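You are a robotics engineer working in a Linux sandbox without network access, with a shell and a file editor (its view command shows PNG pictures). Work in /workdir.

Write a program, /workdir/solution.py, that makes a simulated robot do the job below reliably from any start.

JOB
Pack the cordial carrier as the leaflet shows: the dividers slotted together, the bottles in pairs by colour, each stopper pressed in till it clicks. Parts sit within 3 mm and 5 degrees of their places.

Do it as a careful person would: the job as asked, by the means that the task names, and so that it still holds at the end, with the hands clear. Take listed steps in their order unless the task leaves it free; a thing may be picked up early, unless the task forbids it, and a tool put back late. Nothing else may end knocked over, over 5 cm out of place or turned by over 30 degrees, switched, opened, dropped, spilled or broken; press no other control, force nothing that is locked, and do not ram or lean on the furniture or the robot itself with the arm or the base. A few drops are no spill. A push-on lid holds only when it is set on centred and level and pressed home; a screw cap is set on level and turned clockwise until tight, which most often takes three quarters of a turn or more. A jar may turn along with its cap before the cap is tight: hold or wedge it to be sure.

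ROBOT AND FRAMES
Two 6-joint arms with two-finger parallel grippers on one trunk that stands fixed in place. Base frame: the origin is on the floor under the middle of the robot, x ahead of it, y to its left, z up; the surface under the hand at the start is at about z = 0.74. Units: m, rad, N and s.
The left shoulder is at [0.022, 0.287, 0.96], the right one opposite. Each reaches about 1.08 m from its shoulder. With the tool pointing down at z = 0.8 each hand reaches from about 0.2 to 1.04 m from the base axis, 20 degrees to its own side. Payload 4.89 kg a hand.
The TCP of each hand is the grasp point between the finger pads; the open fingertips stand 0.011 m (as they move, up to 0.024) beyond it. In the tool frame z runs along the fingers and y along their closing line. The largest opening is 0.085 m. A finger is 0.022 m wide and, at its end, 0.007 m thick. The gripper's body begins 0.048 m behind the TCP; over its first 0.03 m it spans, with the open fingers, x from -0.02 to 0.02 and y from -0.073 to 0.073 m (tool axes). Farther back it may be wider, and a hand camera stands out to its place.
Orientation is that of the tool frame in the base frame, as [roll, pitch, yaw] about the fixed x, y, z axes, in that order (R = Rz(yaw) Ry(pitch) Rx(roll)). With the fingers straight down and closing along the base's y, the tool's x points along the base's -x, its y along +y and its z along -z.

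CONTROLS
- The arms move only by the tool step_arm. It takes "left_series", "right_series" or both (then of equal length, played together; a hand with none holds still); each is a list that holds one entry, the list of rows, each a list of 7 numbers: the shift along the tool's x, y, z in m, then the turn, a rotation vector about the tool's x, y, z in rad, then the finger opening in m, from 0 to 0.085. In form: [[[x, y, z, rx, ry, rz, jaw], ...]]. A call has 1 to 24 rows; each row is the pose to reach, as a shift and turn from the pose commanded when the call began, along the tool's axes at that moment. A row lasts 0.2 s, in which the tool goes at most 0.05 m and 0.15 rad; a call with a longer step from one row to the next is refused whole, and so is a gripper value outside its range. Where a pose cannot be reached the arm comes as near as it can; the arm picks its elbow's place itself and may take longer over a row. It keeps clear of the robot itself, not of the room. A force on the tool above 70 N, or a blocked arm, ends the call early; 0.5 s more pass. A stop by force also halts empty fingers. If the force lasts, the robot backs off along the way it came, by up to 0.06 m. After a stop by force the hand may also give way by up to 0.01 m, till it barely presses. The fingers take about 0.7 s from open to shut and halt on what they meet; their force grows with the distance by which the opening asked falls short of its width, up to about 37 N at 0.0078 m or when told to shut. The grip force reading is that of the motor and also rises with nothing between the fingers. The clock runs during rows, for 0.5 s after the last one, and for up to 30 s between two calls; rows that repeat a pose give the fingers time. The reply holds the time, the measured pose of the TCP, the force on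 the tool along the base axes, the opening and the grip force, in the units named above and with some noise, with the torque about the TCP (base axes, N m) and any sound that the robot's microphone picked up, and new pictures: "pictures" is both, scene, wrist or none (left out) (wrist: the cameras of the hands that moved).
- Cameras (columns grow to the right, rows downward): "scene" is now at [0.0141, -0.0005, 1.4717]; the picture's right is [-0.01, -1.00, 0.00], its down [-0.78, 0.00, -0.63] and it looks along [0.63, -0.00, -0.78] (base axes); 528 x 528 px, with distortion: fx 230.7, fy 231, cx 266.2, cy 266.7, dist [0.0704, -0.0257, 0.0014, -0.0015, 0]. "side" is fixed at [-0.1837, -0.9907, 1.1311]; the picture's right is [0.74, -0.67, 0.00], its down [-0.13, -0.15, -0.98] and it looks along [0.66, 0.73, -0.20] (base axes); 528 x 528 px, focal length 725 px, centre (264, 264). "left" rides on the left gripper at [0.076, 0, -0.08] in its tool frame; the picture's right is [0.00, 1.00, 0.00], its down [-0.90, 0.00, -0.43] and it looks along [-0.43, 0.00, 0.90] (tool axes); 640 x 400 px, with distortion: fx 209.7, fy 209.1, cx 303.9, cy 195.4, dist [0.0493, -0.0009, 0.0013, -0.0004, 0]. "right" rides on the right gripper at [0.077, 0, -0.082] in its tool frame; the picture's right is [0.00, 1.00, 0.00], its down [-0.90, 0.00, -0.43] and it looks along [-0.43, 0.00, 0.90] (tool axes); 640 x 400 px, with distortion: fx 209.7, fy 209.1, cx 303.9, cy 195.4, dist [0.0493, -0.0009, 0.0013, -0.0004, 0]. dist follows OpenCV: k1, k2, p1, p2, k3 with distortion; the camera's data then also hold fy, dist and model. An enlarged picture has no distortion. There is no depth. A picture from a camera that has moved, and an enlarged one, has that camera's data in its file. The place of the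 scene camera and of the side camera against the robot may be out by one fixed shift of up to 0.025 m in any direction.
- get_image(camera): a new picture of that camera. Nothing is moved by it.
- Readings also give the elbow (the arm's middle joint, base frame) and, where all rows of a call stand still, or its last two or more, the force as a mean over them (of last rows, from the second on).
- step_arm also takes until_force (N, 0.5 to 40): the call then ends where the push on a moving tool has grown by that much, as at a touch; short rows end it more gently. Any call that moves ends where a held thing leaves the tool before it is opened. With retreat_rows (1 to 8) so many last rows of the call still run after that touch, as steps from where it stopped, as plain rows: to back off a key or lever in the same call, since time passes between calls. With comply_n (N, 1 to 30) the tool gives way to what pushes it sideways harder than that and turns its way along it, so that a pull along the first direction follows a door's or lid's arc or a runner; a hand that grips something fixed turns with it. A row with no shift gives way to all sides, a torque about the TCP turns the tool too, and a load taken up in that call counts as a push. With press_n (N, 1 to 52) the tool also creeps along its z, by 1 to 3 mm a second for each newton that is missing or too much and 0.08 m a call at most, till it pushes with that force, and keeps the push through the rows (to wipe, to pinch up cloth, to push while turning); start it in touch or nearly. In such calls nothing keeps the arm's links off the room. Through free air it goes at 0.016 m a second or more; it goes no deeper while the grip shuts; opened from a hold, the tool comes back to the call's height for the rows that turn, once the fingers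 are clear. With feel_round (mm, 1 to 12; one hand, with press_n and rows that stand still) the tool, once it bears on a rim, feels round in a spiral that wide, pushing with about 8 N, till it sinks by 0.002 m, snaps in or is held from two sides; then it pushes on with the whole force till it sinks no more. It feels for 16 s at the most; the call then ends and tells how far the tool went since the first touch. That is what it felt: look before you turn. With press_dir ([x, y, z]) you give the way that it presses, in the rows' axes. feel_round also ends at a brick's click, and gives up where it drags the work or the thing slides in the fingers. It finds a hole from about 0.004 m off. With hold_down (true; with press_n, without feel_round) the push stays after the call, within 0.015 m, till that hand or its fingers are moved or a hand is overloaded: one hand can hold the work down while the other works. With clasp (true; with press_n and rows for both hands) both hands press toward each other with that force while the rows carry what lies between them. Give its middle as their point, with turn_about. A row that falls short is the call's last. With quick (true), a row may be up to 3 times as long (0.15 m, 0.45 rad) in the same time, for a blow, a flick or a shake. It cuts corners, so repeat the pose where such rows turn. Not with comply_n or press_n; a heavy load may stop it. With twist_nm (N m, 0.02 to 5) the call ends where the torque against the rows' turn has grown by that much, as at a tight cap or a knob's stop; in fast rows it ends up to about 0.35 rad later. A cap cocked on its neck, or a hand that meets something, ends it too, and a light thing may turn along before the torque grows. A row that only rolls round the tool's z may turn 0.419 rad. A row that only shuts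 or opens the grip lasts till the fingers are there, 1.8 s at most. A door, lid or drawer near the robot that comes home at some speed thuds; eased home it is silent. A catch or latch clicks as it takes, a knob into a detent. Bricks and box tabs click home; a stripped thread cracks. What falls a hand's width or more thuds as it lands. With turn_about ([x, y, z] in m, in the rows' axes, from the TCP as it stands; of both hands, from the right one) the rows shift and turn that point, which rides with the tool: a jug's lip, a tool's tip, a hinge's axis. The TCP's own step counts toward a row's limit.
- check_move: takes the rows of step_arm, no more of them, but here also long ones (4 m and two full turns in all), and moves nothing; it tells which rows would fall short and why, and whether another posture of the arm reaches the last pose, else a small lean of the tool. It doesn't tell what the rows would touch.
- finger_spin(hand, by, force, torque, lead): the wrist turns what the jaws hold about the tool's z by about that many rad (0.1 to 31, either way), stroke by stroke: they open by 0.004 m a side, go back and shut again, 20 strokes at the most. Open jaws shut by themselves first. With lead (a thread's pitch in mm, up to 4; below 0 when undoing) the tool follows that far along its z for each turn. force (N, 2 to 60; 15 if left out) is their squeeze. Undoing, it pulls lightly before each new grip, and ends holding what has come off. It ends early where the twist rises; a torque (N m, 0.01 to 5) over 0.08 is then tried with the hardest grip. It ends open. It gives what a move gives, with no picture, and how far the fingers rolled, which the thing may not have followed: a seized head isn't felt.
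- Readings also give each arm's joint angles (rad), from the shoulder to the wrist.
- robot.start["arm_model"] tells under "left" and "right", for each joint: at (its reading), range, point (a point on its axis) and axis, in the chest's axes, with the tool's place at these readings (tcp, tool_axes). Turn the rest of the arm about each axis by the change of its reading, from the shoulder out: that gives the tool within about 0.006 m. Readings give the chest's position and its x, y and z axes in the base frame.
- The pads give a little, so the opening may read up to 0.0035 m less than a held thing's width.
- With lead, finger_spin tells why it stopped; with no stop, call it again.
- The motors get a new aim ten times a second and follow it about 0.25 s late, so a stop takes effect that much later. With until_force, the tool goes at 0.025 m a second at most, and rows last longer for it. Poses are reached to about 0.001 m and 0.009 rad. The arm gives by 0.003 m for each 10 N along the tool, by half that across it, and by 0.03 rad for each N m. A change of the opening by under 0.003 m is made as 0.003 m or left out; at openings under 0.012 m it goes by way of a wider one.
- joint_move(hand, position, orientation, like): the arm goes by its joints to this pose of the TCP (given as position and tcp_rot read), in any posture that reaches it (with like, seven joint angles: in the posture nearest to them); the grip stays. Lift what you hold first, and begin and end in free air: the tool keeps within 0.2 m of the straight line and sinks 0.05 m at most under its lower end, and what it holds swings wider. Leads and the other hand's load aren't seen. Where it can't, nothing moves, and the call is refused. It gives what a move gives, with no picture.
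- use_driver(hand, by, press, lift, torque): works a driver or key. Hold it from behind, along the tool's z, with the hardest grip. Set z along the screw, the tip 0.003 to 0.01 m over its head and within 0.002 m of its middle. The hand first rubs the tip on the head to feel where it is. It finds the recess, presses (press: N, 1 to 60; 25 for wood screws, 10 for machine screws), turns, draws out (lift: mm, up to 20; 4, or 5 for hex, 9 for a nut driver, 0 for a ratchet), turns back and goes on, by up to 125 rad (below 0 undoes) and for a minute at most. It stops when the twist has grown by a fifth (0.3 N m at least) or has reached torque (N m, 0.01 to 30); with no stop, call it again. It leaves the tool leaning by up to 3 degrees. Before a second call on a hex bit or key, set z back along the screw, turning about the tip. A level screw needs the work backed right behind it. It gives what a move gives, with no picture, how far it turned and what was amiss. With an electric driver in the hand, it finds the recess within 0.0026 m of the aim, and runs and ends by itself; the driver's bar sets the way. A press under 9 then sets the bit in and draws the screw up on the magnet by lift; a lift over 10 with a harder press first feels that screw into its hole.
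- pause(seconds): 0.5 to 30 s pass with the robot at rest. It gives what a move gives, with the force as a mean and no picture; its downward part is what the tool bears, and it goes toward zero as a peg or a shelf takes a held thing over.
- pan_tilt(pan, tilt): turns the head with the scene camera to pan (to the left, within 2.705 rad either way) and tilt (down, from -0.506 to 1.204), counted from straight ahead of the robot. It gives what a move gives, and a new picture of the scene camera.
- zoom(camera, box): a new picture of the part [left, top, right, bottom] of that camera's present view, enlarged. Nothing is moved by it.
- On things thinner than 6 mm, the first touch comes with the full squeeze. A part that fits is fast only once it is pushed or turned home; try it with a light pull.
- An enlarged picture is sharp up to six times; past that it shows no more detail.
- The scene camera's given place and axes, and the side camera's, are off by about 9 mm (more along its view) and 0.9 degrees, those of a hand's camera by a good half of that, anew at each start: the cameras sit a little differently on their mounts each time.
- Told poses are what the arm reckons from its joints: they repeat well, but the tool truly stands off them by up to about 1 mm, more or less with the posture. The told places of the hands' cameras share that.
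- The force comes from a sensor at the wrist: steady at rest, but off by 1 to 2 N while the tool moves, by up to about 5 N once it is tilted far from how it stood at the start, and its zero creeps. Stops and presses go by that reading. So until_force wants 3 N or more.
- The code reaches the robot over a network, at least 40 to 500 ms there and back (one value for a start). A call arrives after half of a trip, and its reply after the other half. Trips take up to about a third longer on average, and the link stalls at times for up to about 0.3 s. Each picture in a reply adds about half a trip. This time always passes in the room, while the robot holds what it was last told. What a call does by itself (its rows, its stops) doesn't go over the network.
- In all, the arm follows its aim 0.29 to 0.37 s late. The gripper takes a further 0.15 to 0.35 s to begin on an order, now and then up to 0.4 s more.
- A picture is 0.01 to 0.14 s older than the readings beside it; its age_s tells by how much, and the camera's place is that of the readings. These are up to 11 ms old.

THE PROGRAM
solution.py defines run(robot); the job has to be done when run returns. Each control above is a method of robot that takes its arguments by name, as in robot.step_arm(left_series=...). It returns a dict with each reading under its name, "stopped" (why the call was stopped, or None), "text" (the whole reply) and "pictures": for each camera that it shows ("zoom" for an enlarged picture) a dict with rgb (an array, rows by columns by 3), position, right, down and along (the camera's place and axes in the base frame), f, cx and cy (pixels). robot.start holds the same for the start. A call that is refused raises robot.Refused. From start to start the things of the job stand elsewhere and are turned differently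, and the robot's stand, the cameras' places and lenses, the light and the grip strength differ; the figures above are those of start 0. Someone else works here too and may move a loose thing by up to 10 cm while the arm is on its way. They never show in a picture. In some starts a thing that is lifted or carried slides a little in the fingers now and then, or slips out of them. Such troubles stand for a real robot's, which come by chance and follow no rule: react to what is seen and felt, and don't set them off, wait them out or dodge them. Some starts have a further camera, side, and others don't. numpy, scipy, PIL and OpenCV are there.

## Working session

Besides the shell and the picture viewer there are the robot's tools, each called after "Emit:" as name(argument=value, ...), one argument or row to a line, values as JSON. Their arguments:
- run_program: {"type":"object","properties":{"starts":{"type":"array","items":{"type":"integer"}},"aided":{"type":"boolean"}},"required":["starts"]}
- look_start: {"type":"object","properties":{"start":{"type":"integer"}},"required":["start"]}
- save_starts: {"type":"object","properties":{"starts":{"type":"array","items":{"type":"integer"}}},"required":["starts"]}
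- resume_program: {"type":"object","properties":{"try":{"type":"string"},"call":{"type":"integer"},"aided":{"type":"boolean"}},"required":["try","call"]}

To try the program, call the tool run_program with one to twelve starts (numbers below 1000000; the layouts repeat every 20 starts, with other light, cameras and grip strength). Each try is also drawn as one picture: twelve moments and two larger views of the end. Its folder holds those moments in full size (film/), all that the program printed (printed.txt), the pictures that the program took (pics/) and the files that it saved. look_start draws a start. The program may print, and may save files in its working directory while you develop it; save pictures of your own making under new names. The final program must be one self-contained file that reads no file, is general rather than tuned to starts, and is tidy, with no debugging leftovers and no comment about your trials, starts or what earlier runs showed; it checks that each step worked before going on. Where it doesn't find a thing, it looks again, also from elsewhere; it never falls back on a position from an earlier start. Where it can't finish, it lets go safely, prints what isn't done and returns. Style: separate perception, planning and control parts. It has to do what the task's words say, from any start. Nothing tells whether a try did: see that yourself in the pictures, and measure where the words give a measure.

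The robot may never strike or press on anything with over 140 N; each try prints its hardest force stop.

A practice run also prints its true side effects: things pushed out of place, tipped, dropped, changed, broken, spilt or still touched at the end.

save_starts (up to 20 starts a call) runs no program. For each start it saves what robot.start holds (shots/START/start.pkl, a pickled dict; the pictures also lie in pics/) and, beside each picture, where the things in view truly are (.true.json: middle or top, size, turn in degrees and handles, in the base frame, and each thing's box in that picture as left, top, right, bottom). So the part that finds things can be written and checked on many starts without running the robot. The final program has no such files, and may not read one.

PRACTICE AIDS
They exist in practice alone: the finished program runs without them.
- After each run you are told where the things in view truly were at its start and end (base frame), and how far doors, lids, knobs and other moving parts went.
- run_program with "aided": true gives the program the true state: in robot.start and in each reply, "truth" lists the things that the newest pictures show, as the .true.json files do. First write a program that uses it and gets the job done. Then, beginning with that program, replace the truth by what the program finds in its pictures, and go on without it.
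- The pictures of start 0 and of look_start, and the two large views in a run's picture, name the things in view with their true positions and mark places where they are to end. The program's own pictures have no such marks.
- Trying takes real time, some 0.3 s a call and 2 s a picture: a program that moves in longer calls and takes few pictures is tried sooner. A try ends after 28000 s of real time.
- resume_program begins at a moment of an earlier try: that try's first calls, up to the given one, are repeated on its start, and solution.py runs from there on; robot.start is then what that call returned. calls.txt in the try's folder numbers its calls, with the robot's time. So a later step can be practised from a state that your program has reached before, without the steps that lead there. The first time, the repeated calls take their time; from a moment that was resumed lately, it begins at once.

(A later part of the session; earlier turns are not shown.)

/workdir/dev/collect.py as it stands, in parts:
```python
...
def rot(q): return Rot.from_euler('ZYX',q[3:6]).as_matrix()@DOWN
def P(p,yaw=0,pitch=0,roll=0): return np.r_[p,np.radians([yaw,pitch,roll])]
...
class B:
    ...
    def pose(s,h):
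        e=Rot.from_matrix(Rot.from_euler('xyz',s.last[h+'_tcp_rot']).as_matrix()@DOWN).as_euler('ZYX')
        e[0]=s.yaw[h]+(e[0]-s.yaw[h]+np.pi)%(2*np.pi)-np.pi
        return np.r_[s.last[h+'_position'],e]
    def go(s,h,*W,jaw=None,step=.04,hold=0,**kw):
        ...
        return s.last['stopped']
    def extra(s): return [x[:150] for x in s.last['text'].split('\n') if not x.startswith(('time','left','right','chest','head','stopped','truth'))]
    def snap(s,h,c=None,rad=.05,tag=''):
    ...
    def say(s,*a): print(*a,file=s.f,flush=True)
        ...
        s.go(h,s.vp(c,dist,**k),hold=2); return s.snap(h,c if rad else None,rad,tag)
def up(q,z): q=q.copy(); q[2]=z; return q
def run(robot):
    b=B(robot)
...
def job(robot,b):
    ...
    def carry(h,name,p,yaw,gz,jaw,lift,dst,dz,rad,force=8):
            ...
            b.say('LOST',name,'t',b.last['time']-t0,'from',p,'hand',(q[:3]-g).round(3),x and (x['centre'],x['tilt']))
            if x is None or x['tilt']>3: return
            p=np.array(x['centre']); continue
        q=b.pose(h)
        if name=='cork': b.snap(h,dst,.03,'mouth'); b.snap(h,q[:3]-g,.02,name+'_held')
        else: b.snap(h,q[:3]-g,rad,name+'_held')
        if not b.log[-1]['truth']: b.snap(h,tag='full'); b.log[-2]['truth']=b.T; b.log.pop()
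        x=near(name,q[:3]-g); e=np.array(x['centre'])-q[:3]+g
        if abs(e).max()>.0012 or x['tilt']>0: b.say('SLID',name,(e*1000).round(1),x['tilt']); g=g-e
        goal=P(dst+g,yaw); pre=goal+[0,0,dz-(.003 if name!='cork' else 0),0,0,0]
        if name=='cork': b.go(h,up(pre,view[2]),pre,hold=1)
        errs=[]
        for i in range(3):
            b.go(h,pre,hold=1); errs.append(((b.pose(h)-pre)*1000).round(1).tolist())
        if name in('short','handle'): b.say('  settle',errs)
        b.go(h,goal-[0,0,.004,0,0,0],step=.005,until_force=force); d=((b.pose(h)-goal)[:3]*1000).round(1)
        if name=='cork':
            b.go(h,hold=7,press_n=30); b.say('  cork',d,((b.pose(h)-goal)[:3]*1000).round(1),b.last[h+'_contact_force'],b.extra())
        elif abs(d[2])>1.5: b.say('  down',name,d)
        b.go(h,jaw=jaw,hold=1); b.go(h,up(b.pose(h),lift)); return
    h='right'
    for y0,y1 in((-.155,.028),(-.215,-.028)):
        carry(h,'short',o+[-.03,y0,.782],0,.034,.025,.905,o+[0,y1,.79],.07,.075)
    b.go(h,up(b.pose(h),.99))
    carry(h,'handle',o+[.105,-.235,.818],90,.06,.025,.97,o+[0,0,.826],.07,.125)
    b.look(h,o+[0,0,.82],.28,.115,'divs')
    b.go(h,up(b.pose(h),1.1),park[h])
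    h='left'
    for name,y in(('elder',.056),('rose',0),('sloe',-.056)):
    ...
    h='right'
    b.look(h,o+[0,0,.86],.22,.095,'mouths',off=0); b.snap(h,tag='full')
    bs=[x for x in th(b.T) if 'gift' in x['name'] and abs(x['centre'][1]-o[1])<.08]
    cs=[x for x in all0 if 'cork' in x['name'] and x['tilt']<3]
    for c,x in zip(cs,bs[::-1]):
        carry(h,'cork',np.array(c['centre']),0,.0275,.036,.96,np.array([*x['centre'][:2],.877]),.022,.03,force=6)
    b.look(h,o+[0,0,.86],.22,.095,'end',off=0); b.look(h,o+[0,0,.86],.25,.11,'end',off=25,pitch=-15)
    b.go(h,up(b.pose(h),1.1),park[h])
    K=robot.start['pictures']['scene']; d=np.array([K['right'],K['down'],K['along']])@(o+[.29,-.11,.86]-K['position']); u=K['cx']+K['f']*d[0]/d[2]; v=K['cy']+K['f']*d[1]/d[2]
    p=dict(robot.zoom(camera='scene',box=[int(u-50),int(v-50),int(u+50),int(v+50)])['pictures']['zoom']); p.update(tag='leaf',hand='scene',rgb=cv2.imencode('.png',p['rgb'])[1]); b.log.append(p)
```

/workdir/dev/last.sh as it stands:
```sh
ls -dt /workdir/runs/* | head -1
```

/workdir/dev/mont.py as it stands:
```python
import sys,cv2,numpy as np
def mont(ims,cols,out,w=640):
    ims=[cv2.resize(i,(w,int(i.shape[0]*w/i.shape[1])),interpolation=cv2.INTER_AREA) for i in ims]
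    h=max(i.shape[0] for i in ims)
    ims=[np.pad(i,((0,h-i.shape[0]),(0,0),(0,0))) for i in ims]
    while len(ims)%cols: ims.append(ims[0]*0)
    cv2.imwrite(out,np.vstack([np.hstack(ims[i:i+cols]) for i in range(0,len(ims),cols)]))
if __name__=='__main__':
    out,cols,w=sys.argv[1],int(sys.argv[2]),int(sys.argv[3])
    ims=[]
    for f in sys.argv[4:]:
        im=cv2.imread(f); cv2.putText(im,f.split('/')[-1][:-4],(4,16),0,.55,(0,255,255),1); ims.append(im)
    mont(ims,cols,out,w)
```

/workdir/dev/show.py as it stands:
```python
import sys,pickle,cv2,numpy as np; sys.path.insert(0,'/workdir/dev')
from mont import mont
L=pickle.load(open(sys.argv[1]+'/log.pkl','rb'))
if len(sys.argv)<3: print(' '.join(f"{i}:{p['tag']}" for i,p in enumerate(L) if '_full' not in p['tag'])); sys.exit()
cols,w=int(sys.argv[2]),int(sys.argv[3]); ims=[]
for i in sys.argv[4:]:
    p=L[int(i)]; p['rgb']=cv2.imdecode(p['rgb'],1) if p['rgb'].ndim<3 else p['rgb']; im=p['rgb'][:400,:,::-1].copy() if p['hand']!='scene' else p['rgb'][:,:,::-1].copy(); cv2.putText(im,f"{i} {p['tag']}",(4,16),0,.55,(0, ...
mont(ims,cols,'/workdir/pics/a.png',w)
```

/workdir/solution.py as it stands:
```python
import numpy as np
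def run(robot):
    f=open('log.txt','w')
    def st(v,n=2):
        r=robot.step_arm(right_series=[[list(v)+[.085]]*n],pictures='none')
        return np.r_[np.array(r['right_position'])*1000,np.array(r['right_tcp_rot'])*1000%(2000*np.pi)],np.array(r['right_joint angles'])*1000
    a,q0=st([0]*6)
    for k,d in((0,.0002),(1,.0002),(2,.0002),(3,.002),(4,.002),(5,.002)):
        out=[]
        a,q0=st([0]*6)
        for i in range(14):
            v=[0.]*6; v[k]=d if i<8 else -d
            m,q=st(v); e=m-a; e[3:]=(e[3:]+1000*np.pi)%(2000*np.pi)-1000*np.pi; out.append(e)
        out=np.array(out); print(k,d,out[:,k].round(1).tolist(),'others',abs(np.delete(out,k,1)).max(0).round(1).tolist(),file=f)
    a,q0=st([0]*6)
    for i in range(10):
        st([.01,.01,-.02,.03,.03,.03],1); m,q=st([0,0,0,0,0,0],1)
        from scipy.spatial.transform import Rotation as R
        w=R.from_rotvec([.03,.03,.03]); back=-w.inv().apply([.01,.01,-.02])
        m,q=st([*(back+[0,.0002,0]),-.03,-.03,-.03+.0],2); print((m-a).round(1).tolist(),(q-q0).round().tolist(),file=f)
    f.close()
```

```bash
cd /workdir; cat $(sh dev/last.sh)/log.txt; python3 - <<'E'
import pickle,cv2,sys
sys.path.insert(0,'dev')
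L=pickle.load(open('runs/006_start2/log.pkl','rb'))
print(' '.join(f"{i}:{p['tag']}" for i,p in enumerate(L)))
print([bool(p.get('truth')) for p in L][:12], type(L[1]['truth']))
E
sed -i "s/p=L\[int(i)\]; im=p\['rgb'\]/p=L[int(i)]; p['rgb']=cv2.imdecode(p['rgb'],1) if p['rgb'].ndim<3 else p['rgb']; im=p['rgb']/" dev/show.py
```

```text
0 0.0002 [0.0, 0.0, -1.4, -1.4, -1.4, -1.4, -1.4, -2.4, -2.3, -1.2, -1.2, -1.2, -1.2, -1.2] others [0.3, 0.3, 0.0, 0.0, 0.0]
1 0.0002 [0.0, 0.0, 1.0, 1.0, 1.0, 1.0, 1.0, 2.1, 2.1, 1.0, 1.0, 1.0, 1.0, 1.0] others [1.1, 0.1, 0.0, 0.0, 0.0]
2 0.0002 [0.0, 0.0, -1.0, -1.0, -1.0, -1.0, -1.0, -2.1, -2.0, -2.0, -0.8, -0.8, -0.8, -0.8] others [0.1, 1.0, 0.0, 0.0, 0.0]
3 0.002 [0.0, 0.0, 9.0, 9.0, 9.0, 9.0, 9.0, 18.0, 18.0, 9.0, 9.0, 9.0, 9.0, 9.0] others [0.0, 0.3, 0.1, 0.0, 0.0]
4 0.002 [0.0, 0.0, -11.0, -9.0, -9.0, -9.0, -9.0, -18.0, -18.0, -18.0, -9.0, -9.0, -9.0, -9.0] others [0.4, 0.1, 0.1, 9.0, 0.0]
5 0.002 [0.0, 0.0, 0.0, -8.2, -8.2, -8.2, -8.2, -17.2, -17.2, -8.2, -8.2, -8.2, -8.2, -8.2] others [0.1, 0.1, 0.1, 0.0, 9.0]
[-0.3, 0.7, 0.2, 7.0, 6274.2, 1.0] [5.0, 4.0, 0.0, -7.0, -9.0, 9.0, 4.0]
[-0.3, 0.7, 0.1, 3.0, 6278.2, 6.2] [4.0, 2.0, 0.0, -4.0, -5.0, 4.0, -3.0]
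[-0.5, 0.7, -0.3, 4.0, 6279.2, 5.0] [4.0, 2.0, 0.0, -2.0, -2.0, 6.0, 0.0]
[-0.2, 1.1, -0.2, 7.0, 6276.2, 1.0] [5.0, 4.0, 0.0, -6.0, -7.0, 7.0, 4.0]
[0.0, 1.6, -0.3, 7.0, 6276.2, 1.0] [7.0, 5.0, 0.0, -6.0, -7.0, 7.0, 5.0]
[0.2, 0.7, -0.1, 5.0, 6276.2, 2.0] [5.0, 5.0, 0.0, -6.0, -7.0, 7.0, 4.0]
[-0.5, 1.6, -0.3, 4.0, 6278.2, 3.0] [5.0, 4.0, 0.0, -4.0, -5.0, 6.0, 2.0]
[-0.1, 1.4, 0.0, 5.0, 6274.2, 2.0] [7.0, 5.0, 0.0, -7.0, -9.0, 7.0, 5.0]
[0.1, 2.4, -0.3, 5.0, 6276.2, 3.0] [9.0, 5.0, 0.0, -6.0, -5.0, 7.0, 5.0]
[-0.6, 2.2, -0.3, 5.0, 6278.2, 3.0] [9.0, 4.0, 0.0, -4.0, -5.0, 7.0, 4.0]
0:wide 1:cal 2:cal 3:cal 4:cal 5:cal 6:survey 7:survey 8:wide 9:cal 10:cal 11:cal 12:cal 13:cal 14:survey 15:survey 16:cork_a 17:cork_b 18:cork_a 19:cork_b 20:cork_a 21:cork_b 22:cork_a 23:cork_b 24:cork_a 25:cork_b 26:cork_a 27:cork_b 28:short_pre 29:short_held 30:short_pre 31:short_held 32:handle_pre 33:handle_held 34:divs 35:elder_pre 36:elder_held 37:elder_pre 38:elder_held 39:rose_pre 40:rose_held 41:rose_pre 42:rose_held 43:sloe_pre 44:sloe_held 45:sloe_pre 46:sloe_held 47:mouths 48:full 49:cork_pre 50:mouth 51:cork_held 52:cork_pre 53:mouth 54:cork_held 55:cork_pre 56:mouth 57:cork_held 58:end 59:end 60:leaf
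[True, True, True, True, True, True, True, True, True, True, True, True] <class 'list'>
```

```bash
cd /workdir; python3 dev/show.py runs/006_start2 4 440 6 14 15 28 16 17 18 19 24 25 29 33 49 50 51 59 >/dev/null; cp pics/a.png pics/b.png; python3 dev/show.py runs/006_start4 | cut -c1-130;  python3 dev/show.py runs/006_start4 3 500 7 8 9
```

```text
0:wide 1:cal 2:cal 3:cal 4:cal 5:cal 6:survey 7:survey 8:lying_a 9:lying_b 10:wide 11:cal 12:cal 13:cal 14:cal 15:cal 16:survey 17
```

View /workdir/pics/b.png

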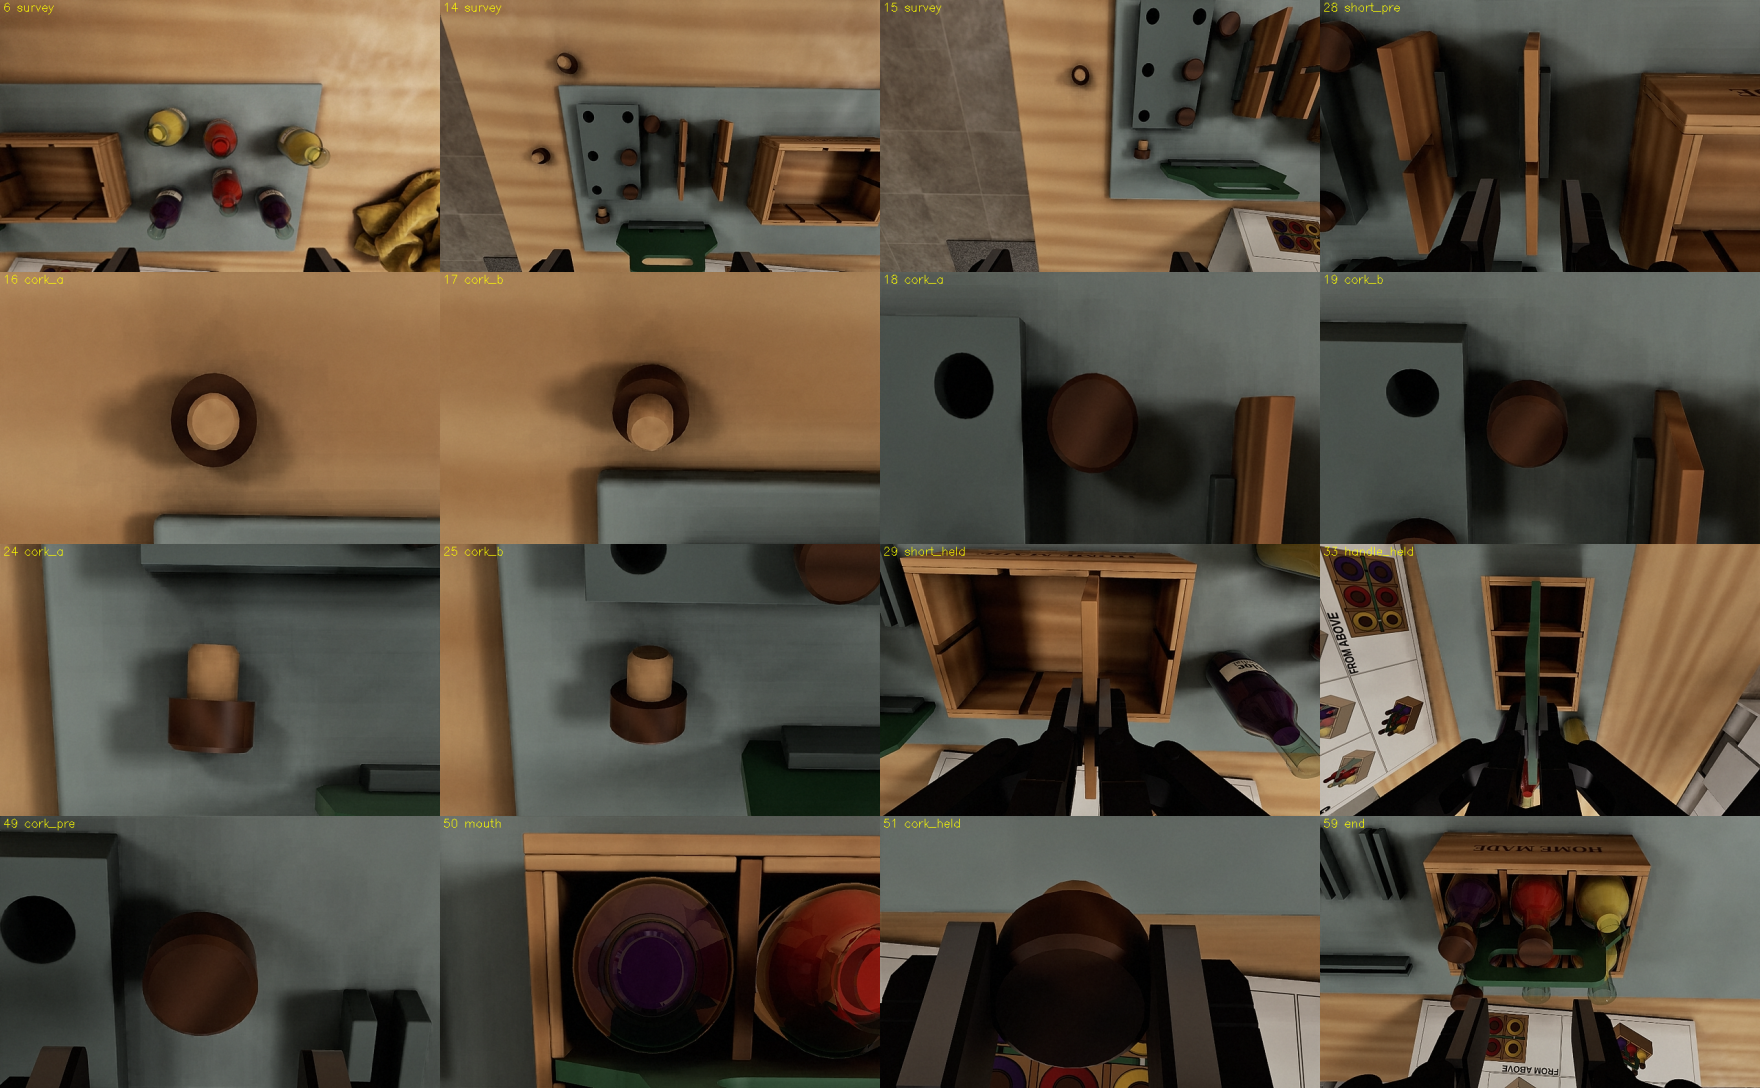

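View /workdir/pics/a.png

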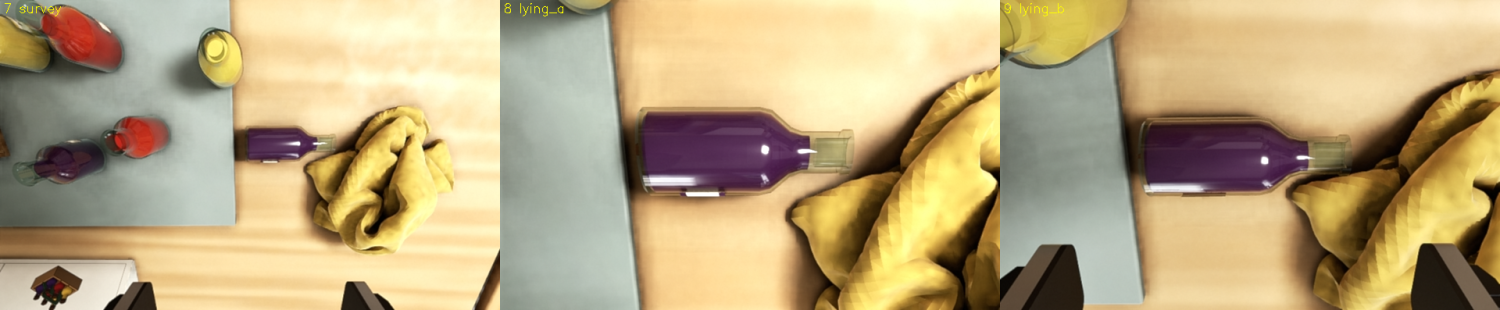

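```bash
cd /workdir; python3 - <<'E'
s=open('dev/collect.py').read()
s=s.replace('''    def extra(s):''','''    def settle(s,h,w):
        for i in range(3):
            a=s.pose(h); R0=rot(a)
            d=np.r_[np.round(R0.T@(w[:3]-a[:3])/.001)*.001,np.round(Rot.from_matrix(R0.T@rot(w)).as_rotvec()/.00873)*.00873]
            if not d.any(): return i
            s.last=s.r.step_arm(**{h+'_series':[[[*map(float,d),s.jaw[h]]]*2]},pictures='none')
        return 3
    def push(s,h,d,step=.004,**kw):
        n=int(np.ceil(abs(d)/step)); s.last=s.r.step_arm(**{h+'_series':[[[0,0,d*i/n,0,0,0,s.jaw[h]] for i in range(1,n+1)]]},pictures='none',**kw)
    def extra(s):''')
a=s.index("        errs=[]"); z=s.index("        b.go(h,jaw=jaw,hold=1); b.go(h,up(b.pose(h),lift)); return")
s=s[:a]+'''        if name in('short','handle'):
            for off in(.002,.001,0):
                v=rot(pre)[:,1]*off*SG[0]; SG[0]*=-1; w=pre+[*v,0,0,0]; b.go(h,w,hold=1); n=b.settle(h,w); e=((b.pose(h)-pre)*1000).round(1).tolist()
                b.push(h,b.pose(h)[2]-goal[2]+.004,until_force=8); d=((b.pose(h)-goal)[:3]*1000).round(1)
                b.say('  ',name,n,e,'->',d,b.last[h+'_contact_force'],b.last[h+'_ft_torque'])
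                if d[2]<2: break
                b.push(h,b.pose(h)[2]-pre[2],step=.02)
        elif name=='cork':
            b.settle(h,pre); b.push(h,b.pose(h)[2]-goal[2]+.004,until_force=6); d=((b.pose(h)-goal)[:3]*1000).round(1); x1=b.extra()
            b.push(h,.012,step=.001,until_force=28); b.say('  cork',d,x1,((b.pose(h)-goal)[:3]*1000).round(1),b.last[h+'_contact_force'],b.extra(),bool(b.last['stopped']))
        else:
            b.go(h,goal-[0,0,.004,0,0,0],step=.005,until_force=force); d=((b.pose(h)-goal)[:3]*1000).round(1)
            if abs(d[2])>1.5: b.say('  down',name,d)
'''+s[z:]
s=s.replace("def up(q,z)","SG=[1]\ndef up(q,z)").replace("abs(e).max()>.0012 or x['tilt']>0","abs(e).max()>.0014 or x['tilt']>1")
s=s.replace("    K=robot.start['pictures']['scene']","""    b.go('right',P([.55,-.14,1.0],-90),jaw=.025); b.go('left',P([.55,.25,1.1],90,-30),P([.55,.14,.99],-90*0+90*0,0,-60),hold=2) if 0 else None
    if 'side' in robot.start['pictures']:
      for yaw,jaw in((-42,.025),(48,.025),(-42,.06)):
        b.go('right',P([.5,-.3,1.0],yaw),jaw=jaw,hold=3); K=robot.start['pictures']['side']; d=np.array([K['right'],K['down'],K['along']])@(np.array([.5,-.3,1.11])-K['position']); u=K['cx']+K['f']*d[0]/d[2]; v=K['cy']+K['f']*d[1]/d[2]
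        if 120<u<408 and 120<v<408:
          p=dict(robot.zoom(camera='side',box=[int(u-120),int(v-120),int(u+120),int(v+120)])['pictures']['zoom']); p.update(tag='hand',hand='scene',pose=b.pose('right'),width=jaw,rgb=cv2.imencode('.png',p['rgb'])[1]); b.log.append(p)
    b.go('right',park['right'])
    K=robot.start['pictures']['scene']""")
s=s.replace("""b.go('right',P([.55,-.14,1.0],-90),jaw=.025); b.go('left',P([.55,.25,1.1],90,-30),P([.55,.14,.99],-90*0+90*0,0,-60),hold=2) if 0 else None\n    ""","")
open('dev/collect.py','w').write(s)
E
cp dev/collect.py solution.py; python3 -m py_compile solution.py
```

```text
(no output)
```

Emit:
run_program(
  starts=[5,9,14,18,19,32,35],
  aided=true,
)

```text
start 5: the program ran to its end; ended at 463 s after 239 calls; force stops 0; side effects: none; picture: runs/008_start5/film.png
truly, at the start (base frame, m): short divider middle [0.69, -0.15, 0.782], turned 0.0 degrees; short divider middle [0.69, -0.21, 0.782], turned 0.0 degrees; handle divider middle [0.825, -0.23, 0.818], turned -90.0 degrees; elderflower gift bottle middle [0.66, 0.34, 0.81], turned -90.0 degrees; elderflower gift bottle middle [0.637, 0.166, 0.81], turned -113.0 degrees; rosehip gift bottle middle [0.66, 0.255, 0.81], turned -90.0 degrees; rosehip gift bottle middle [0.806, 0.238, 0.81], turned 38.0 degrees; sloe gift bottle middle [0.8, 0.343, 0.81], turned -90.0 degrees; sloe gift bottle middle [0.77, 0.17, 0.81], turned -90.0 degrees; cork stopper middle [0.56, -0.38, 0.754], turned 48.0 degrees; cork stopper middle [0.577, -0.296, 0.751], turned -112.0 degrees; cork stopper middle [0.694, -0.38, 0.765], turned 50.0 degrees; cork stopper middle [0.69, -0.291, 0.769], turned -90.0 degrees; cork stopper middle [0.702, -0.448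, 0.751], turned 36.0 degrees; cork stopper middle [0.744, -0.244, 0.763], turned 4.0 degrees; bottle carrier middle [0.72, 0.005, 0.786], turned -90.0 degrees
truly, at the end (base frame, m): short divider middle [0.719, 0.032, 0.79], turned 0.0 degrees; short divider middle [0.719, -0.024, 0.79], turned 0.0 degrees; handle divider middle [0.719, 0.005, 0.826], turned -90.0 degrees; elderflower gift bottle middle [0.748, 0.061, 0.818], turned -90.0 degrees; elderflower gift bottle middle [0.691, 0.061, 0.818], turned -113.0 degrees; rosehip gift bottle middle [0.748, 0.005, 0.818], turned -90.0 degrees; rosehip gift bottle middle [0.693, 0.006, 0.818], turned 38.0 degrees; sloe gift bottle middle [0.749, -0.051, 0.818], turned -90.0 degrees; sloe gift bottle middle [0.693, -0.051, 0.818], turned -90.0 degrees; cork stopper middle [0.696, -0.056, 0.885], turned 41.0 degrees; cork stopper middle [0.577, -0.296, 0.751], turned -112.0 degrees; cork stopper middle [0.749, -0.051, 0.878], turned 50.0 degrees; cork stopper middle [0.693, 0.006, 0.877], turned -90.0 degrees; cork stopper middle [0.702, -0.448, 0.751], turned 36.0 degrees; cork stopper middle [0.744, -0.244, 0.763], turned 4.0 degrees

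start 9: the program crashed; ended at 202 s after 122 calls; force stops 0; side effects: gift bottle0 is still touched; picture: runs/008_start9/film.png
truly, at the start (base frame, m): short divider middle [0.74, -0.1, 0.782], turned 0.0 degrees; short divider middle [0.74, -0.16, 0.782], turned 0.0 degrees; handle divider middle [0.875, -0.18, 0.818], turned -90.0 degrees; elderflower gift bottle middle [0.694, 0.391, 0.81], turned -130.0 degrees; elderflower gift bottle middle [0.71, 0.22, 0.81], turned -90.0 degrees; rosehip gift bottle middle [0.71, 0.305, 0.81], turned -90.0 degrees; rosehip gift bottle middle [0.86, 0.293, 0.81], turned 73.0 degrees; sloe gift bottle middle [0.79, 0.407, 0.81], turned -93.0 degrees; sloe gift bottle middle [0.834, 0.202, 0.81], turned -62.0 degrees; cork stopper middle [0.63, -0.288, 0.755], turned 77.0 degrees; cork stopper middle [0.629, -0.232, 0.754], turned -139.0 degrees; cork stopper middle [0.74, -0.299, 0.769], turned -90.0 degrees; cork stopper middle [0.74, -0.241, 0.769], turned -90.0 degrees; cork stopper middle [0.844, -0.334, 0.765], turned 121.0 degrees; cork stopper middle [0.798, -0.241, 0.769], turned -90.0 degrees; bottle carrier middle [0.77, 0.055, 0.786], turned -90.0 degrees
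truly, at the end (base frame, m): short divider middle [0.769, 0.083, 0.79], turned 0.0 degrees; short divider middle [0.769, 0.027, 0.79], turned 0.0 degrees; handle divider middle [0.768, 0.055, 0.826], turned -90.0 degrees; elderflower gift bottle middle [0.793, 0.145, 0.97], turned -129.0 degrees; elderflower gift bottle middle [0.71, 0.22, 0.81], turned -90.0 degrees; rosehip gift bottle middle [0.71, 0.305, 0.81], turned -90.0 degrees; rosehip gift bottle middle [0.86, 0.293, 0.81], turned 73.0 degrees; sloe gift bottle middle [0.79, 0.407, 0.81], turned -93.0 degrees; sloe gift bottle middle [0.834, 0.202, 0.81], turned -62.0 degrees; cork stopper middle [0.63, -0.287, 0.755], turned 76.0 degrees; cork stopper middle [0.629, -0.232, 0.754], turned -139.0 degrees; cork stopper middle [0.74, -0.299, 0.769], turned -90.0 degrees; cork stopper middle [0.74, -0.241, 0.769], turned -90.0 degrees; cork stopper middle [0.844, -0.334, 0.765], turned 121.0 degrees; cork stopper middle [0.798, -0.241, 0.769], turned -90.0 degrees; bottle carrier middle [0.769, 0.055, 0.786], turned -90.0 degrees
Traceback (most recent call last):
  File "solution.py", line 63, in run
    try: job(robot,b)
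         ~~~^^^^^^^^^
  File "solution.py", line 145, in job
    carry(h,name,np.array(x['centre']),0,.062,.04,1.03,o+[dx,y,.818],.07,.07)
    ~~~~~^^^^^^^^^^^^^^^^^^^^^^^^^^^^^^^^^^^^^^^^^^^^^^^^^^^^^^^^^^^^^^^^^^^^
  File "solution.py", line 130, in carry
    b.go(h,goal-[0,0,.004,0,0,0],step=.005,until_force=force); d=((b.pose(h)-goal)[:3]*1000).round(1)
    ~~~~^^^^^^^^^^^^^^^^^^^^^^^^^^^^^^^^^^^^^^^^^^^^^^^^^^^^^
  File "solution.py", line 26, in go
    s.last=s.r.step_arm(**{h+'_series':[np.array(rows).tolist()]},pictures='none',**kw)
           ~~~~~~~~~~~~^^^^^^^^^^^^^^^^^^^^^^^^^^^^^^^^^^^^^^^^^^^^^^^^^^^^^^^^^^^^^^^^
Refused: row 1 steps farther than a row can; nothing moved

start 14: the program crashed; ended at 208 s after 119 calls; force stops 0; side effects: gift bottle0 is still touched; picture: runs/008_start14/film.png
truly, at the start (base frame, m): short divider middle [0.79, -0.15, 0.782], turned 0.0 degrees; short divider middle [0.79, -0.21, 0.782], turned 0.0 degrees; handle divider middle [0.925, -0.23, 0.818], turned -90.0 degrees; elderflower gift bottle middle [0.76, 0.34, 0.81], turned -90.0 degrees; elderflower gift bottle middle [0.76, 0.17, 0.81], turned -90.0 degrees; rosehip gift bottle middle [0.76, 0.255, 0.81], turned -90.0 degrees; rosehip gift bottle middle [0.87, 0.255, 0.81], turned -90.0 degrees; sloe gift bottle middle [0.888, 0.323, 0.81], turned -135.0 degrees; sloe gift bottle middle [0.87, 0.17, 0.81], turned -90.0 degrees; cork stopper middle [0.671, -0.398, 0.754], turned 97.0 degrees; cork stopper middle [0.67, -0.293, 0.754], turned -124.0 degrees; cork stopper middle [0.805, -0.441, 0.752], turned -173.0 degrees; cork stopper middle [0.79, -0.291, 0.769], turned -90.0 degrees; cork stopper middle [0.868, -0.421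, 0.751], turned 27.0 degrees; cork stopper middle [0.848, -0.291, 0.769], turned -90.0 degrees; bottle carrier middle [0.82, 0.005, 0.786], turned -90.0 degrees
truly, at the end (base frame, m): short divider middle [0.819, 0.032, 0.79], turned 0.0 degrees; short divider middle [0.819, -0.024, 0.79], turned 0.0 degrees; handle divider middle [0.819, 0.005, 0.826], turned -90.0 degrees; elderflower gift bottle middle [0.852, 0.092, 0.973], turned -85.0 degrees; elderflower gift bottle middle [0.76, 0.17, 0.81], turned -90.0 degrees; rosehip gift bottle middle [0.76, 0.255, 0.81], turned -90.0 degrees; rosehip gift bottle middle [0.87, 0.255, 0.81], turned -90.0 degrees; sloe gift bottle middle [0.888, 0.323, 0.81], turned -135.0 degrees; sloe gift bottle middle [0.87, 0.17, 0.81], turned -90.0 degrees; cork stopper middle [0.671, -0.398, 0.754], turned 97.0 degrees; cork stopper middle [0.67, -0.293, 0.754], turned -124.0 degrees; cork stopper middle [0.805, -0.441, 0.752], turned -173.0 degrees; cork stopper middle [0.79, -0.291, 0.769], turned -90.0 degrees; cork stopper middle [0.868, -0.421, 0.751], turned 27.0 degrees; cork stopper middle [0.848, -0.291, 0.769], turned -90.0 degrees; bottle carrier middle [0.819, 0.004, 0.786], turned -90.0 degrees
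Traceback (most recent call last):
  File "solution.py", line 63, in run
    try: job(robot,b)
         ~~~^^^^^^^^^
  File "solution.py", line 145, in job
    carry(h,name,np.array(x['centre']),0,.062,.04,1.03,o+[dx,y,.818],.07,.07)
    ~~~~~^^^^^^^^^^^^^^^^^^^^^^^^^^^^^^^^^^^^^^^^^^^^^^^^^^^^^^^^^^^^^^^^^^^^
  File "solution.py", line 130, in carry
    b.go(h,goal-[0,0,.004,0,0,0],step=.005,until_force=force); d=((b.pose(h)-goal)[:3]*1000).round(1)
    ~~~~^^^^^^^^^^^^^^^^^^^^^^^^^^^^^^^^^^^^^^^^^^^^^^^^^^^^^
  File "solution.py", line 26, in go
    s.last=s.r.step_arm(**{h+'_series':[np.array(rows).tolist()]},pictures='none',**kw)
           ~~~~~~~~~~~~^^^^^^^^^^^^^^^^^^^^^^^^^^^^^^^^^^^^^^^^^^^^^^^^^^^^^^^^^^^^^^^^
Refused: row 1 steps farther than a row can; nothing moved

start 18: the program ran to its end; ended at 413 s after 260 calls; force stops 0; side effects: none; picture: runs/008_start18/film.png
truly, at the start (base frame, m): short divider middle [0.59, -0.05, 0.782], turned 0.0 degrees; short divider middle [0.59, -0.11, 0.782], turned 0.0 degrees; handle divider middle [0.725, -0.13, 0.818], turned -90.0 degrees; elderflower gift bottle middle [0.541, 0.571, 0.763], turned 0.0 degrees; elderflower gift bottle middle [0.539, 0.268, 0.81], turned 127.0 degrees; rosehip gift bottle middle [0.56, 0.355, 0.81], turned -90.0 degrees; rosehip gift bottle middle [0.7, 0.342, 0.81], turned 9.0 degrees; sloe gift bottle middle [0.64, 0.436, 0.81], turned -120.0 degrees; sloe gift bottle middle [0.698, 0.272, 0.81], turned -118.0 degrees; cork stopper middle [0.472, -0.305, 0.754], turned -108.0 degrees; cork stopper middle [0.475, -0.168, 0.751], turned 74.0 degrees; cork stopper middle [0.59, -0.249, 0.769], turned -90.0 degrees; cork stopper middle [0.59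, -0.191, 0.769], turned -90.0 degrees; cork stopper middle [0.658, -0.304, 0.754], turned -68.0 degrees; cork stopper middle [0.657, -0.144, 0.763], turned -7.0 degrees; bottle carrier middle [0.62, 0.105, 0.786], turned -90.0 degrees
truly, at the end (base frame, m): short divider middle [0.562, 0.149, 0.79], turned 1.0 degrees; short divider middle [0.563, 0.093, 0.79], turned 1.0 degrees; handle divider middle [0.547, 0.105, 0.824], turned -90.0 degrees; elderflower gift bottle middle [0.541, 0.571, 0.763], turned 0.0 degrees; elderflower gift bottle middle [0.591, 0.164, 0.886], turned 129.0 degrees; rosehip gift bottle middle [0.648, 0.105, 0.81], turned -89.0 degrees; rosehip gift bottle middle [0.513, 0.106, 0.85], turned 90.0 degrees; sloe gift bottle middle [0.649, 0.05, 0.81], turned -118.0 degrees; sloe gift bottle middle [0.528, -0.035, 0.774], turned -50.0 degrees; cork stopper middle [0.618, 0.051, 0.837], turned -84.0 degrees; cork stopper middle [0.475, -0.168, 0.751], turned 74.0 degrees; cork stopper middle [0.649, 0.05, 0.87], turned -82.0 degrees; cork stopper middle [0.587, 0.068, 0.84], turned 89.0 degrees; cork stopper middle [0.648, 0.105, 0.87], turned -71.0 degrees; cork stopper middle [0.657, -0.144, 0.763], turned -7.0 degrees

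start 19: the program crashed; ended at 232 s after 125 calls; force stops 0; side effects: gift bottle1 is still touched; picture: runs/008_start19/film.png
truly, at the start (base frame, m): short divider middle [0.79, -0.15, 0.782], turned 0.0 degrees; short divider middle [0.79, -0.21, 0.782], turned 0.0 degrees; handle divider middle [0.925, -0.23, 0.818], turned -90.0 degrees; elderflower gift bottle middle [0.775, 0.473, 0.763], turned -179.0 degrees; elderflower gift bottle middle [0.744, 0.192, 0.81], turned -4.0 degrees; rosehip gift bottle middle [0.76, 0.255, 0.81], turned -90.0 degrees; rosehip gift bottle middle [0.87, 0.255, 0.81], turned -90.0 degrees; sloe gift bottle middle [0.87, 0.34, 0.81], turned -90.0 degrees; sloe gift bottle middle [0.87, 0.17, 0.81], turned -90.0 degrees; cork stopper middle [0.699, -0.324, 0.765], turned 158.0 degrees; cork stopper middle [0.669, -0.249, 0.754], turned -30.0 degrees; cork stopper middle [0.799, -0.39, 0.765], turned 95.0 degrees; cork stopper middle [0.79, -0.291, 0.769], turned -90.0 degrees; cork stopper middle [0.848, -0.349, 0.769], turned -90.0 degrees; cork stopper middle [0.848, -0.291, 0.769], turned -90.0 degrees
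truly, at the end (base frame, m): short divider middle [0.82, 0.034, 0.79], turned 0.0 degrees; short divider middle [0.82, -0.022, 0.79], turned 0.0 degrees; handle divider middle [0.82, 0.005, 0.826], turned -90.0 degrees; elderflower gift bottle middle [0.775, 0.473, 0.763], turned -179.0 degrees; elderflower gift bottle middle [0.788, 0.072, 0.959], turned -4.0 degrees; rosehip gift bottle middle [0.76, 0.255, 0.81], turned -90.0 degrees; rosehip gift bottle middle [0.87, 0.255, 0.81], turned -90.0 degrees; sloe gift bottle middle [0.87, 0.34, 0.81], turned -90.0 degrees; sloe gift bottle middle [0.87, 0.17, 0.81], turned -90.0 degrees; cork stopper middle [0.699, -0.324, 0.765], turned 158.0 degrees; cork stopper middle [0.669, -0.249, 0.754], turned -30.0 degrees; cork stopper middle [0.799, -0.39, 0.765], turned 95.0 degrees; cork stopper middle [0.79, -0.291, 0.769], turned -90.0 degrees; cork stopper middle [0.848, -0.349, 0.769], turned -90.0 degrees; cork stopper middle [0.848, -0.291, 0.769], turned -90.0 degrees; bottle carrier middle [0.82, 0.006, 0.786], turned -90.0 degrees
Traceback (most recent call last):
  File "solution.py", line 63, in run
    try: job(robot,b)
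         ~~~^^^^^^^^^
  File "solution.py", line 145, in job
    carry(h,name,np.array(x['centre']),0,.062,.04,1.03,o+[dx,y,.818],.07,.07)
    ~~~~~^^^^^^^^^^^^^^^^^^^^^^^^^^^^^^^^^^^^^^^^^^^^^^^^^^^^^^^^^^^^^^^^^^^^
  File "solution.py", line 130, in carry
    b.go(h,goal-[0,0,.004,0,0,0],step=.005,until_force=force); d=((b.pose(h)-goal)[:3]*1000).round(1)
    ~~~~^^^^^^^^^^^^^^^^^^^^^^^^^^^^^^^^^^^^^^^^^^^^^^^^^^^^^
  File "solution.py", line 26, in go
    s.last=s.r.step_arm(**{h+'_series':[np.array(rows).tolist()]},pictures='none',**kw)
           ~~~~~~~~~~~~^^^^^^^^^^^^^^^^^^^^^^^^^^^^^^^^^^^^^^^^^^^^^^^^^^^^^^^^^^^^^^^^
Refused: row 1 steps farther than a row can; nothing moved

start 32: the program crashed; ended at 332 s after 188 calls; force stops 0; side effects: gift stopper0 is still touched; picture: runs/008_start32/film.png
truly, at the start (base frame, m): short divider middle [0.74, -0.2, 0.782], turned 0.0 degrees; short divider middle [0.74, -0.26, 0.782], turned 0.0 degrees; handle divider middle [0.875, -0.28, 0.818], turned -90.0 degrees; elderflower gift bottle middle [0.685, 0.321, 0.81], turned 58.0 degrees; elderflower gift bottle middle [0.69, 0.124, 0.81], turned 8.0 degrees; rosehip gift bottle middle [0.697, 0.22, 0.81], turned -60.0 degrees; rosehip gift bottle middle [0.788, 0.213, 0.81], turned 166.0 degrees; sloe gift bottle middle [0.821, 0.427, 0.763], turned 1.0 degrees; sloe gift bottle middle [0.8, 0.098, 0.81], turned 139.0 degrees; cork stopper middle [0.709, -0.443, 0.765], turned 28.0 degrees; cork stopper middle [0.619, -0.383, 0.754], turned -143.0 degrees; cork stopper middle [0.74, -0.399, 0.769], turned -90.0 degrees; cork stopper middle [0.74, -0.341, 0.769], turned -90.0 degrees; cork stopper middle [0.827, -0.454,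 0.754], turned 111.0 degrees; cork stopper middle [0.829, -0.338, 0.765], turned 3.0 degrees; bottle carrier middle [0.77, -0.045, 0.786], turned -90.0 degrees
truly, at the end (base frame, m): short divider middle [0.77, -0.018, 0.79], turned 0.0 degrees; short divider middle [0.77, -0.074, 0.79], turned 0.0 degrees; handle divider middle [0.77, -0.045, 0.826], turned -90.0 degrees; elderflower gift bottle middle [0.798, 0.011, 0.818], turned 58.0 degrees; elderflower gift bottle middle [0.742, 0.011, 0.818], turned 9.0 degrees; rosehip gift bottle middle [0.798, -0.045, 0.818], turned -62.0 degrees; rosehip gift bottle middle [0.788, 0.216, 0.81], turned 163.0 degrees; sloe gift bottle middle [0.821, 0.427, 0.763], turned 1.0 degrees; sloe gift bottle middle [0.742, -0.101, 0.818], turned 139.0 degrees; cork stopper middle [0.797, -0.171, 0.952], turned 28.0 degrees; cork stopper middle [0.619, -0.383, 0.754], turned -143.0 degrees; cork stopper middle [0.74, -0.399, 0.769], turned -90.0 degrees; cork stopper middle [0.74, -0.341, 0.769], turned -90.0 degrees; cork stopper middle [0.827, -0.454, 0.754], turned 111.0 degrees; cork stopper middle [0.829, -0.338, 0.765], turned 3.0 degrees; bottle carrier middle [0.77, -0.046, 0.786], turned -90.0 degrees
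Traceback (most recent call last):
  File "solution.py", line 63, in run
    try: job(robot,b)
         ~~~^^^^^^^^^
  File "solution.py", line 152, in job
    carry(h,'cork',np.array(c['centre']),0,.0275,.036,.96,np.array([*x['centre'][:2],.877]),.022,.03,force=6)
    ~~~~~^^^^^^^^^^^^^^^^^^^^^^^^^^^^^^^^^^^^^^^^^^^^^^^^^^^^^^^^^^^^^^^^^^^^^^^^^^^^^^^^^^^^^^^^^^^^^^^^^^^^
  File "solution.py", line 127, in carry
    b.settle(h,pre); b.push(h,b.pose(h)[2]-goal[2]+.004,until_force=6); d=((b.pose(h)-goal)[:3]*1000).round(1); x1=b.extra()
    ~~~~~~~~^^^^^^^
  File "solution.py", line 37, in settle
    s.last=s.r.step_arm(**{h+'_series':[[[*map(float,d),s.jaw[h]]]*2]},pictures='none')
           ~~~~~~~~~~~~^^^^^^^^^^^^^^^^^^^^^^^^^^^^^^^^^^^^^^^^^^^^^^^^^^^^^^^^^^^^^^^^
Refused: row 1 steps farther than a row can; nothing moved

start 35: the program ran to its end; ended at 502 s after 258 calls; force stops 0; side effects: none; picture: runs/008_start35/film.png
truly, at the start (base frame, m): short divider middle [0.74, -0.15, 0.782], turned 0.0 degrees; short divider middle [0.74, -0.21, 0.782], turned 0.0 degrees; handle divider middle [0.875, -0.23, 0.818], turned -90.0 degrees; elderflower gift bottle middle [0.693, 0.371, 0.81], turned -115.0 degrees; elderflower gift bottle middle [0.699, 0.18, 0.81], turned 49.0 degrees; rosehip gift bottle middle [0.71, 0.255, 0.81], turned -90.0 degrees; rosehip gift bottle middle [0.82, 0.255, 0.81], turned -90.0 degrees; sloe gift bottle middle [0.797, 0.329, 0.81], turned 134.0 degrees; sloe gift bottle middle [0.8, 0.185, 0.81], turned -86.0 degrees; cork stopper middle [0.583, -0.359, 0.754], turned -66.0 degrees; cork stopper middle [0.616, -0.269, 0.754], turned -62.0 degrees; cork stopper middle [0.74, -0.349, 0.769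], turned -90.0 degrees; cork stopper middle [0.743, -0.244, 0.763], turned 178.0 degrees; cork stopper middle [0.781, -0.415, 0.752], turned 179.0 degrees; cork stopper middle [0.798, -0.291, 0.769], turned -90.0 degrees; bottle carrier middle [0.77, 0.005, 0.786], turned -90.0 degrees
truly, at the end (base frame, m): short divider middle [0.77, 0.033, 0.79], turned 0.0 degrees; short divider middle [0.771, -0.023, 0.79], turned 1.0 degrees; handle divider middle [0.77, 0.005, 0.826], turned -89.0 degrees; elderflower gift bottle middle [0.8, 0.061, 0.818], turned -115.0 degrees; elderflower gift bottle middle [0.742, 0.062, 0.818], turned 50.0 degrees; rosehip gift bottle middle [0.799, 0.005, 0.818], turned -96.0 degrees; rosehip gift bottle middle [0.742, 0.006, 0.818], turned -90.0 degrees; sloe gift bottle middle [0.797, -0.051, 0.818], turned 134.0 degrees; sloe gift bottle middle [0.742, -0.051, 0.818], turned -84.0 degrees; cork stopper middle [0.742, -0.051, 0.877], turned -57.0 degrees; cork stopper middle [0.797, -0.051, 0.878], turned -61.0 degrees; cork stopper middle [0.742, 0.006, 0.877], turned -90.0 degrees; cork stopper middle [0.743, -0.244, 0.763], turned 178.0 degrees; cork stopper middle [0.781, -0.415, 0.752], turned 179.0 degrees; cork stopper middle [0.8, 0.005, 0.878], turned -88.0 degrees
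```

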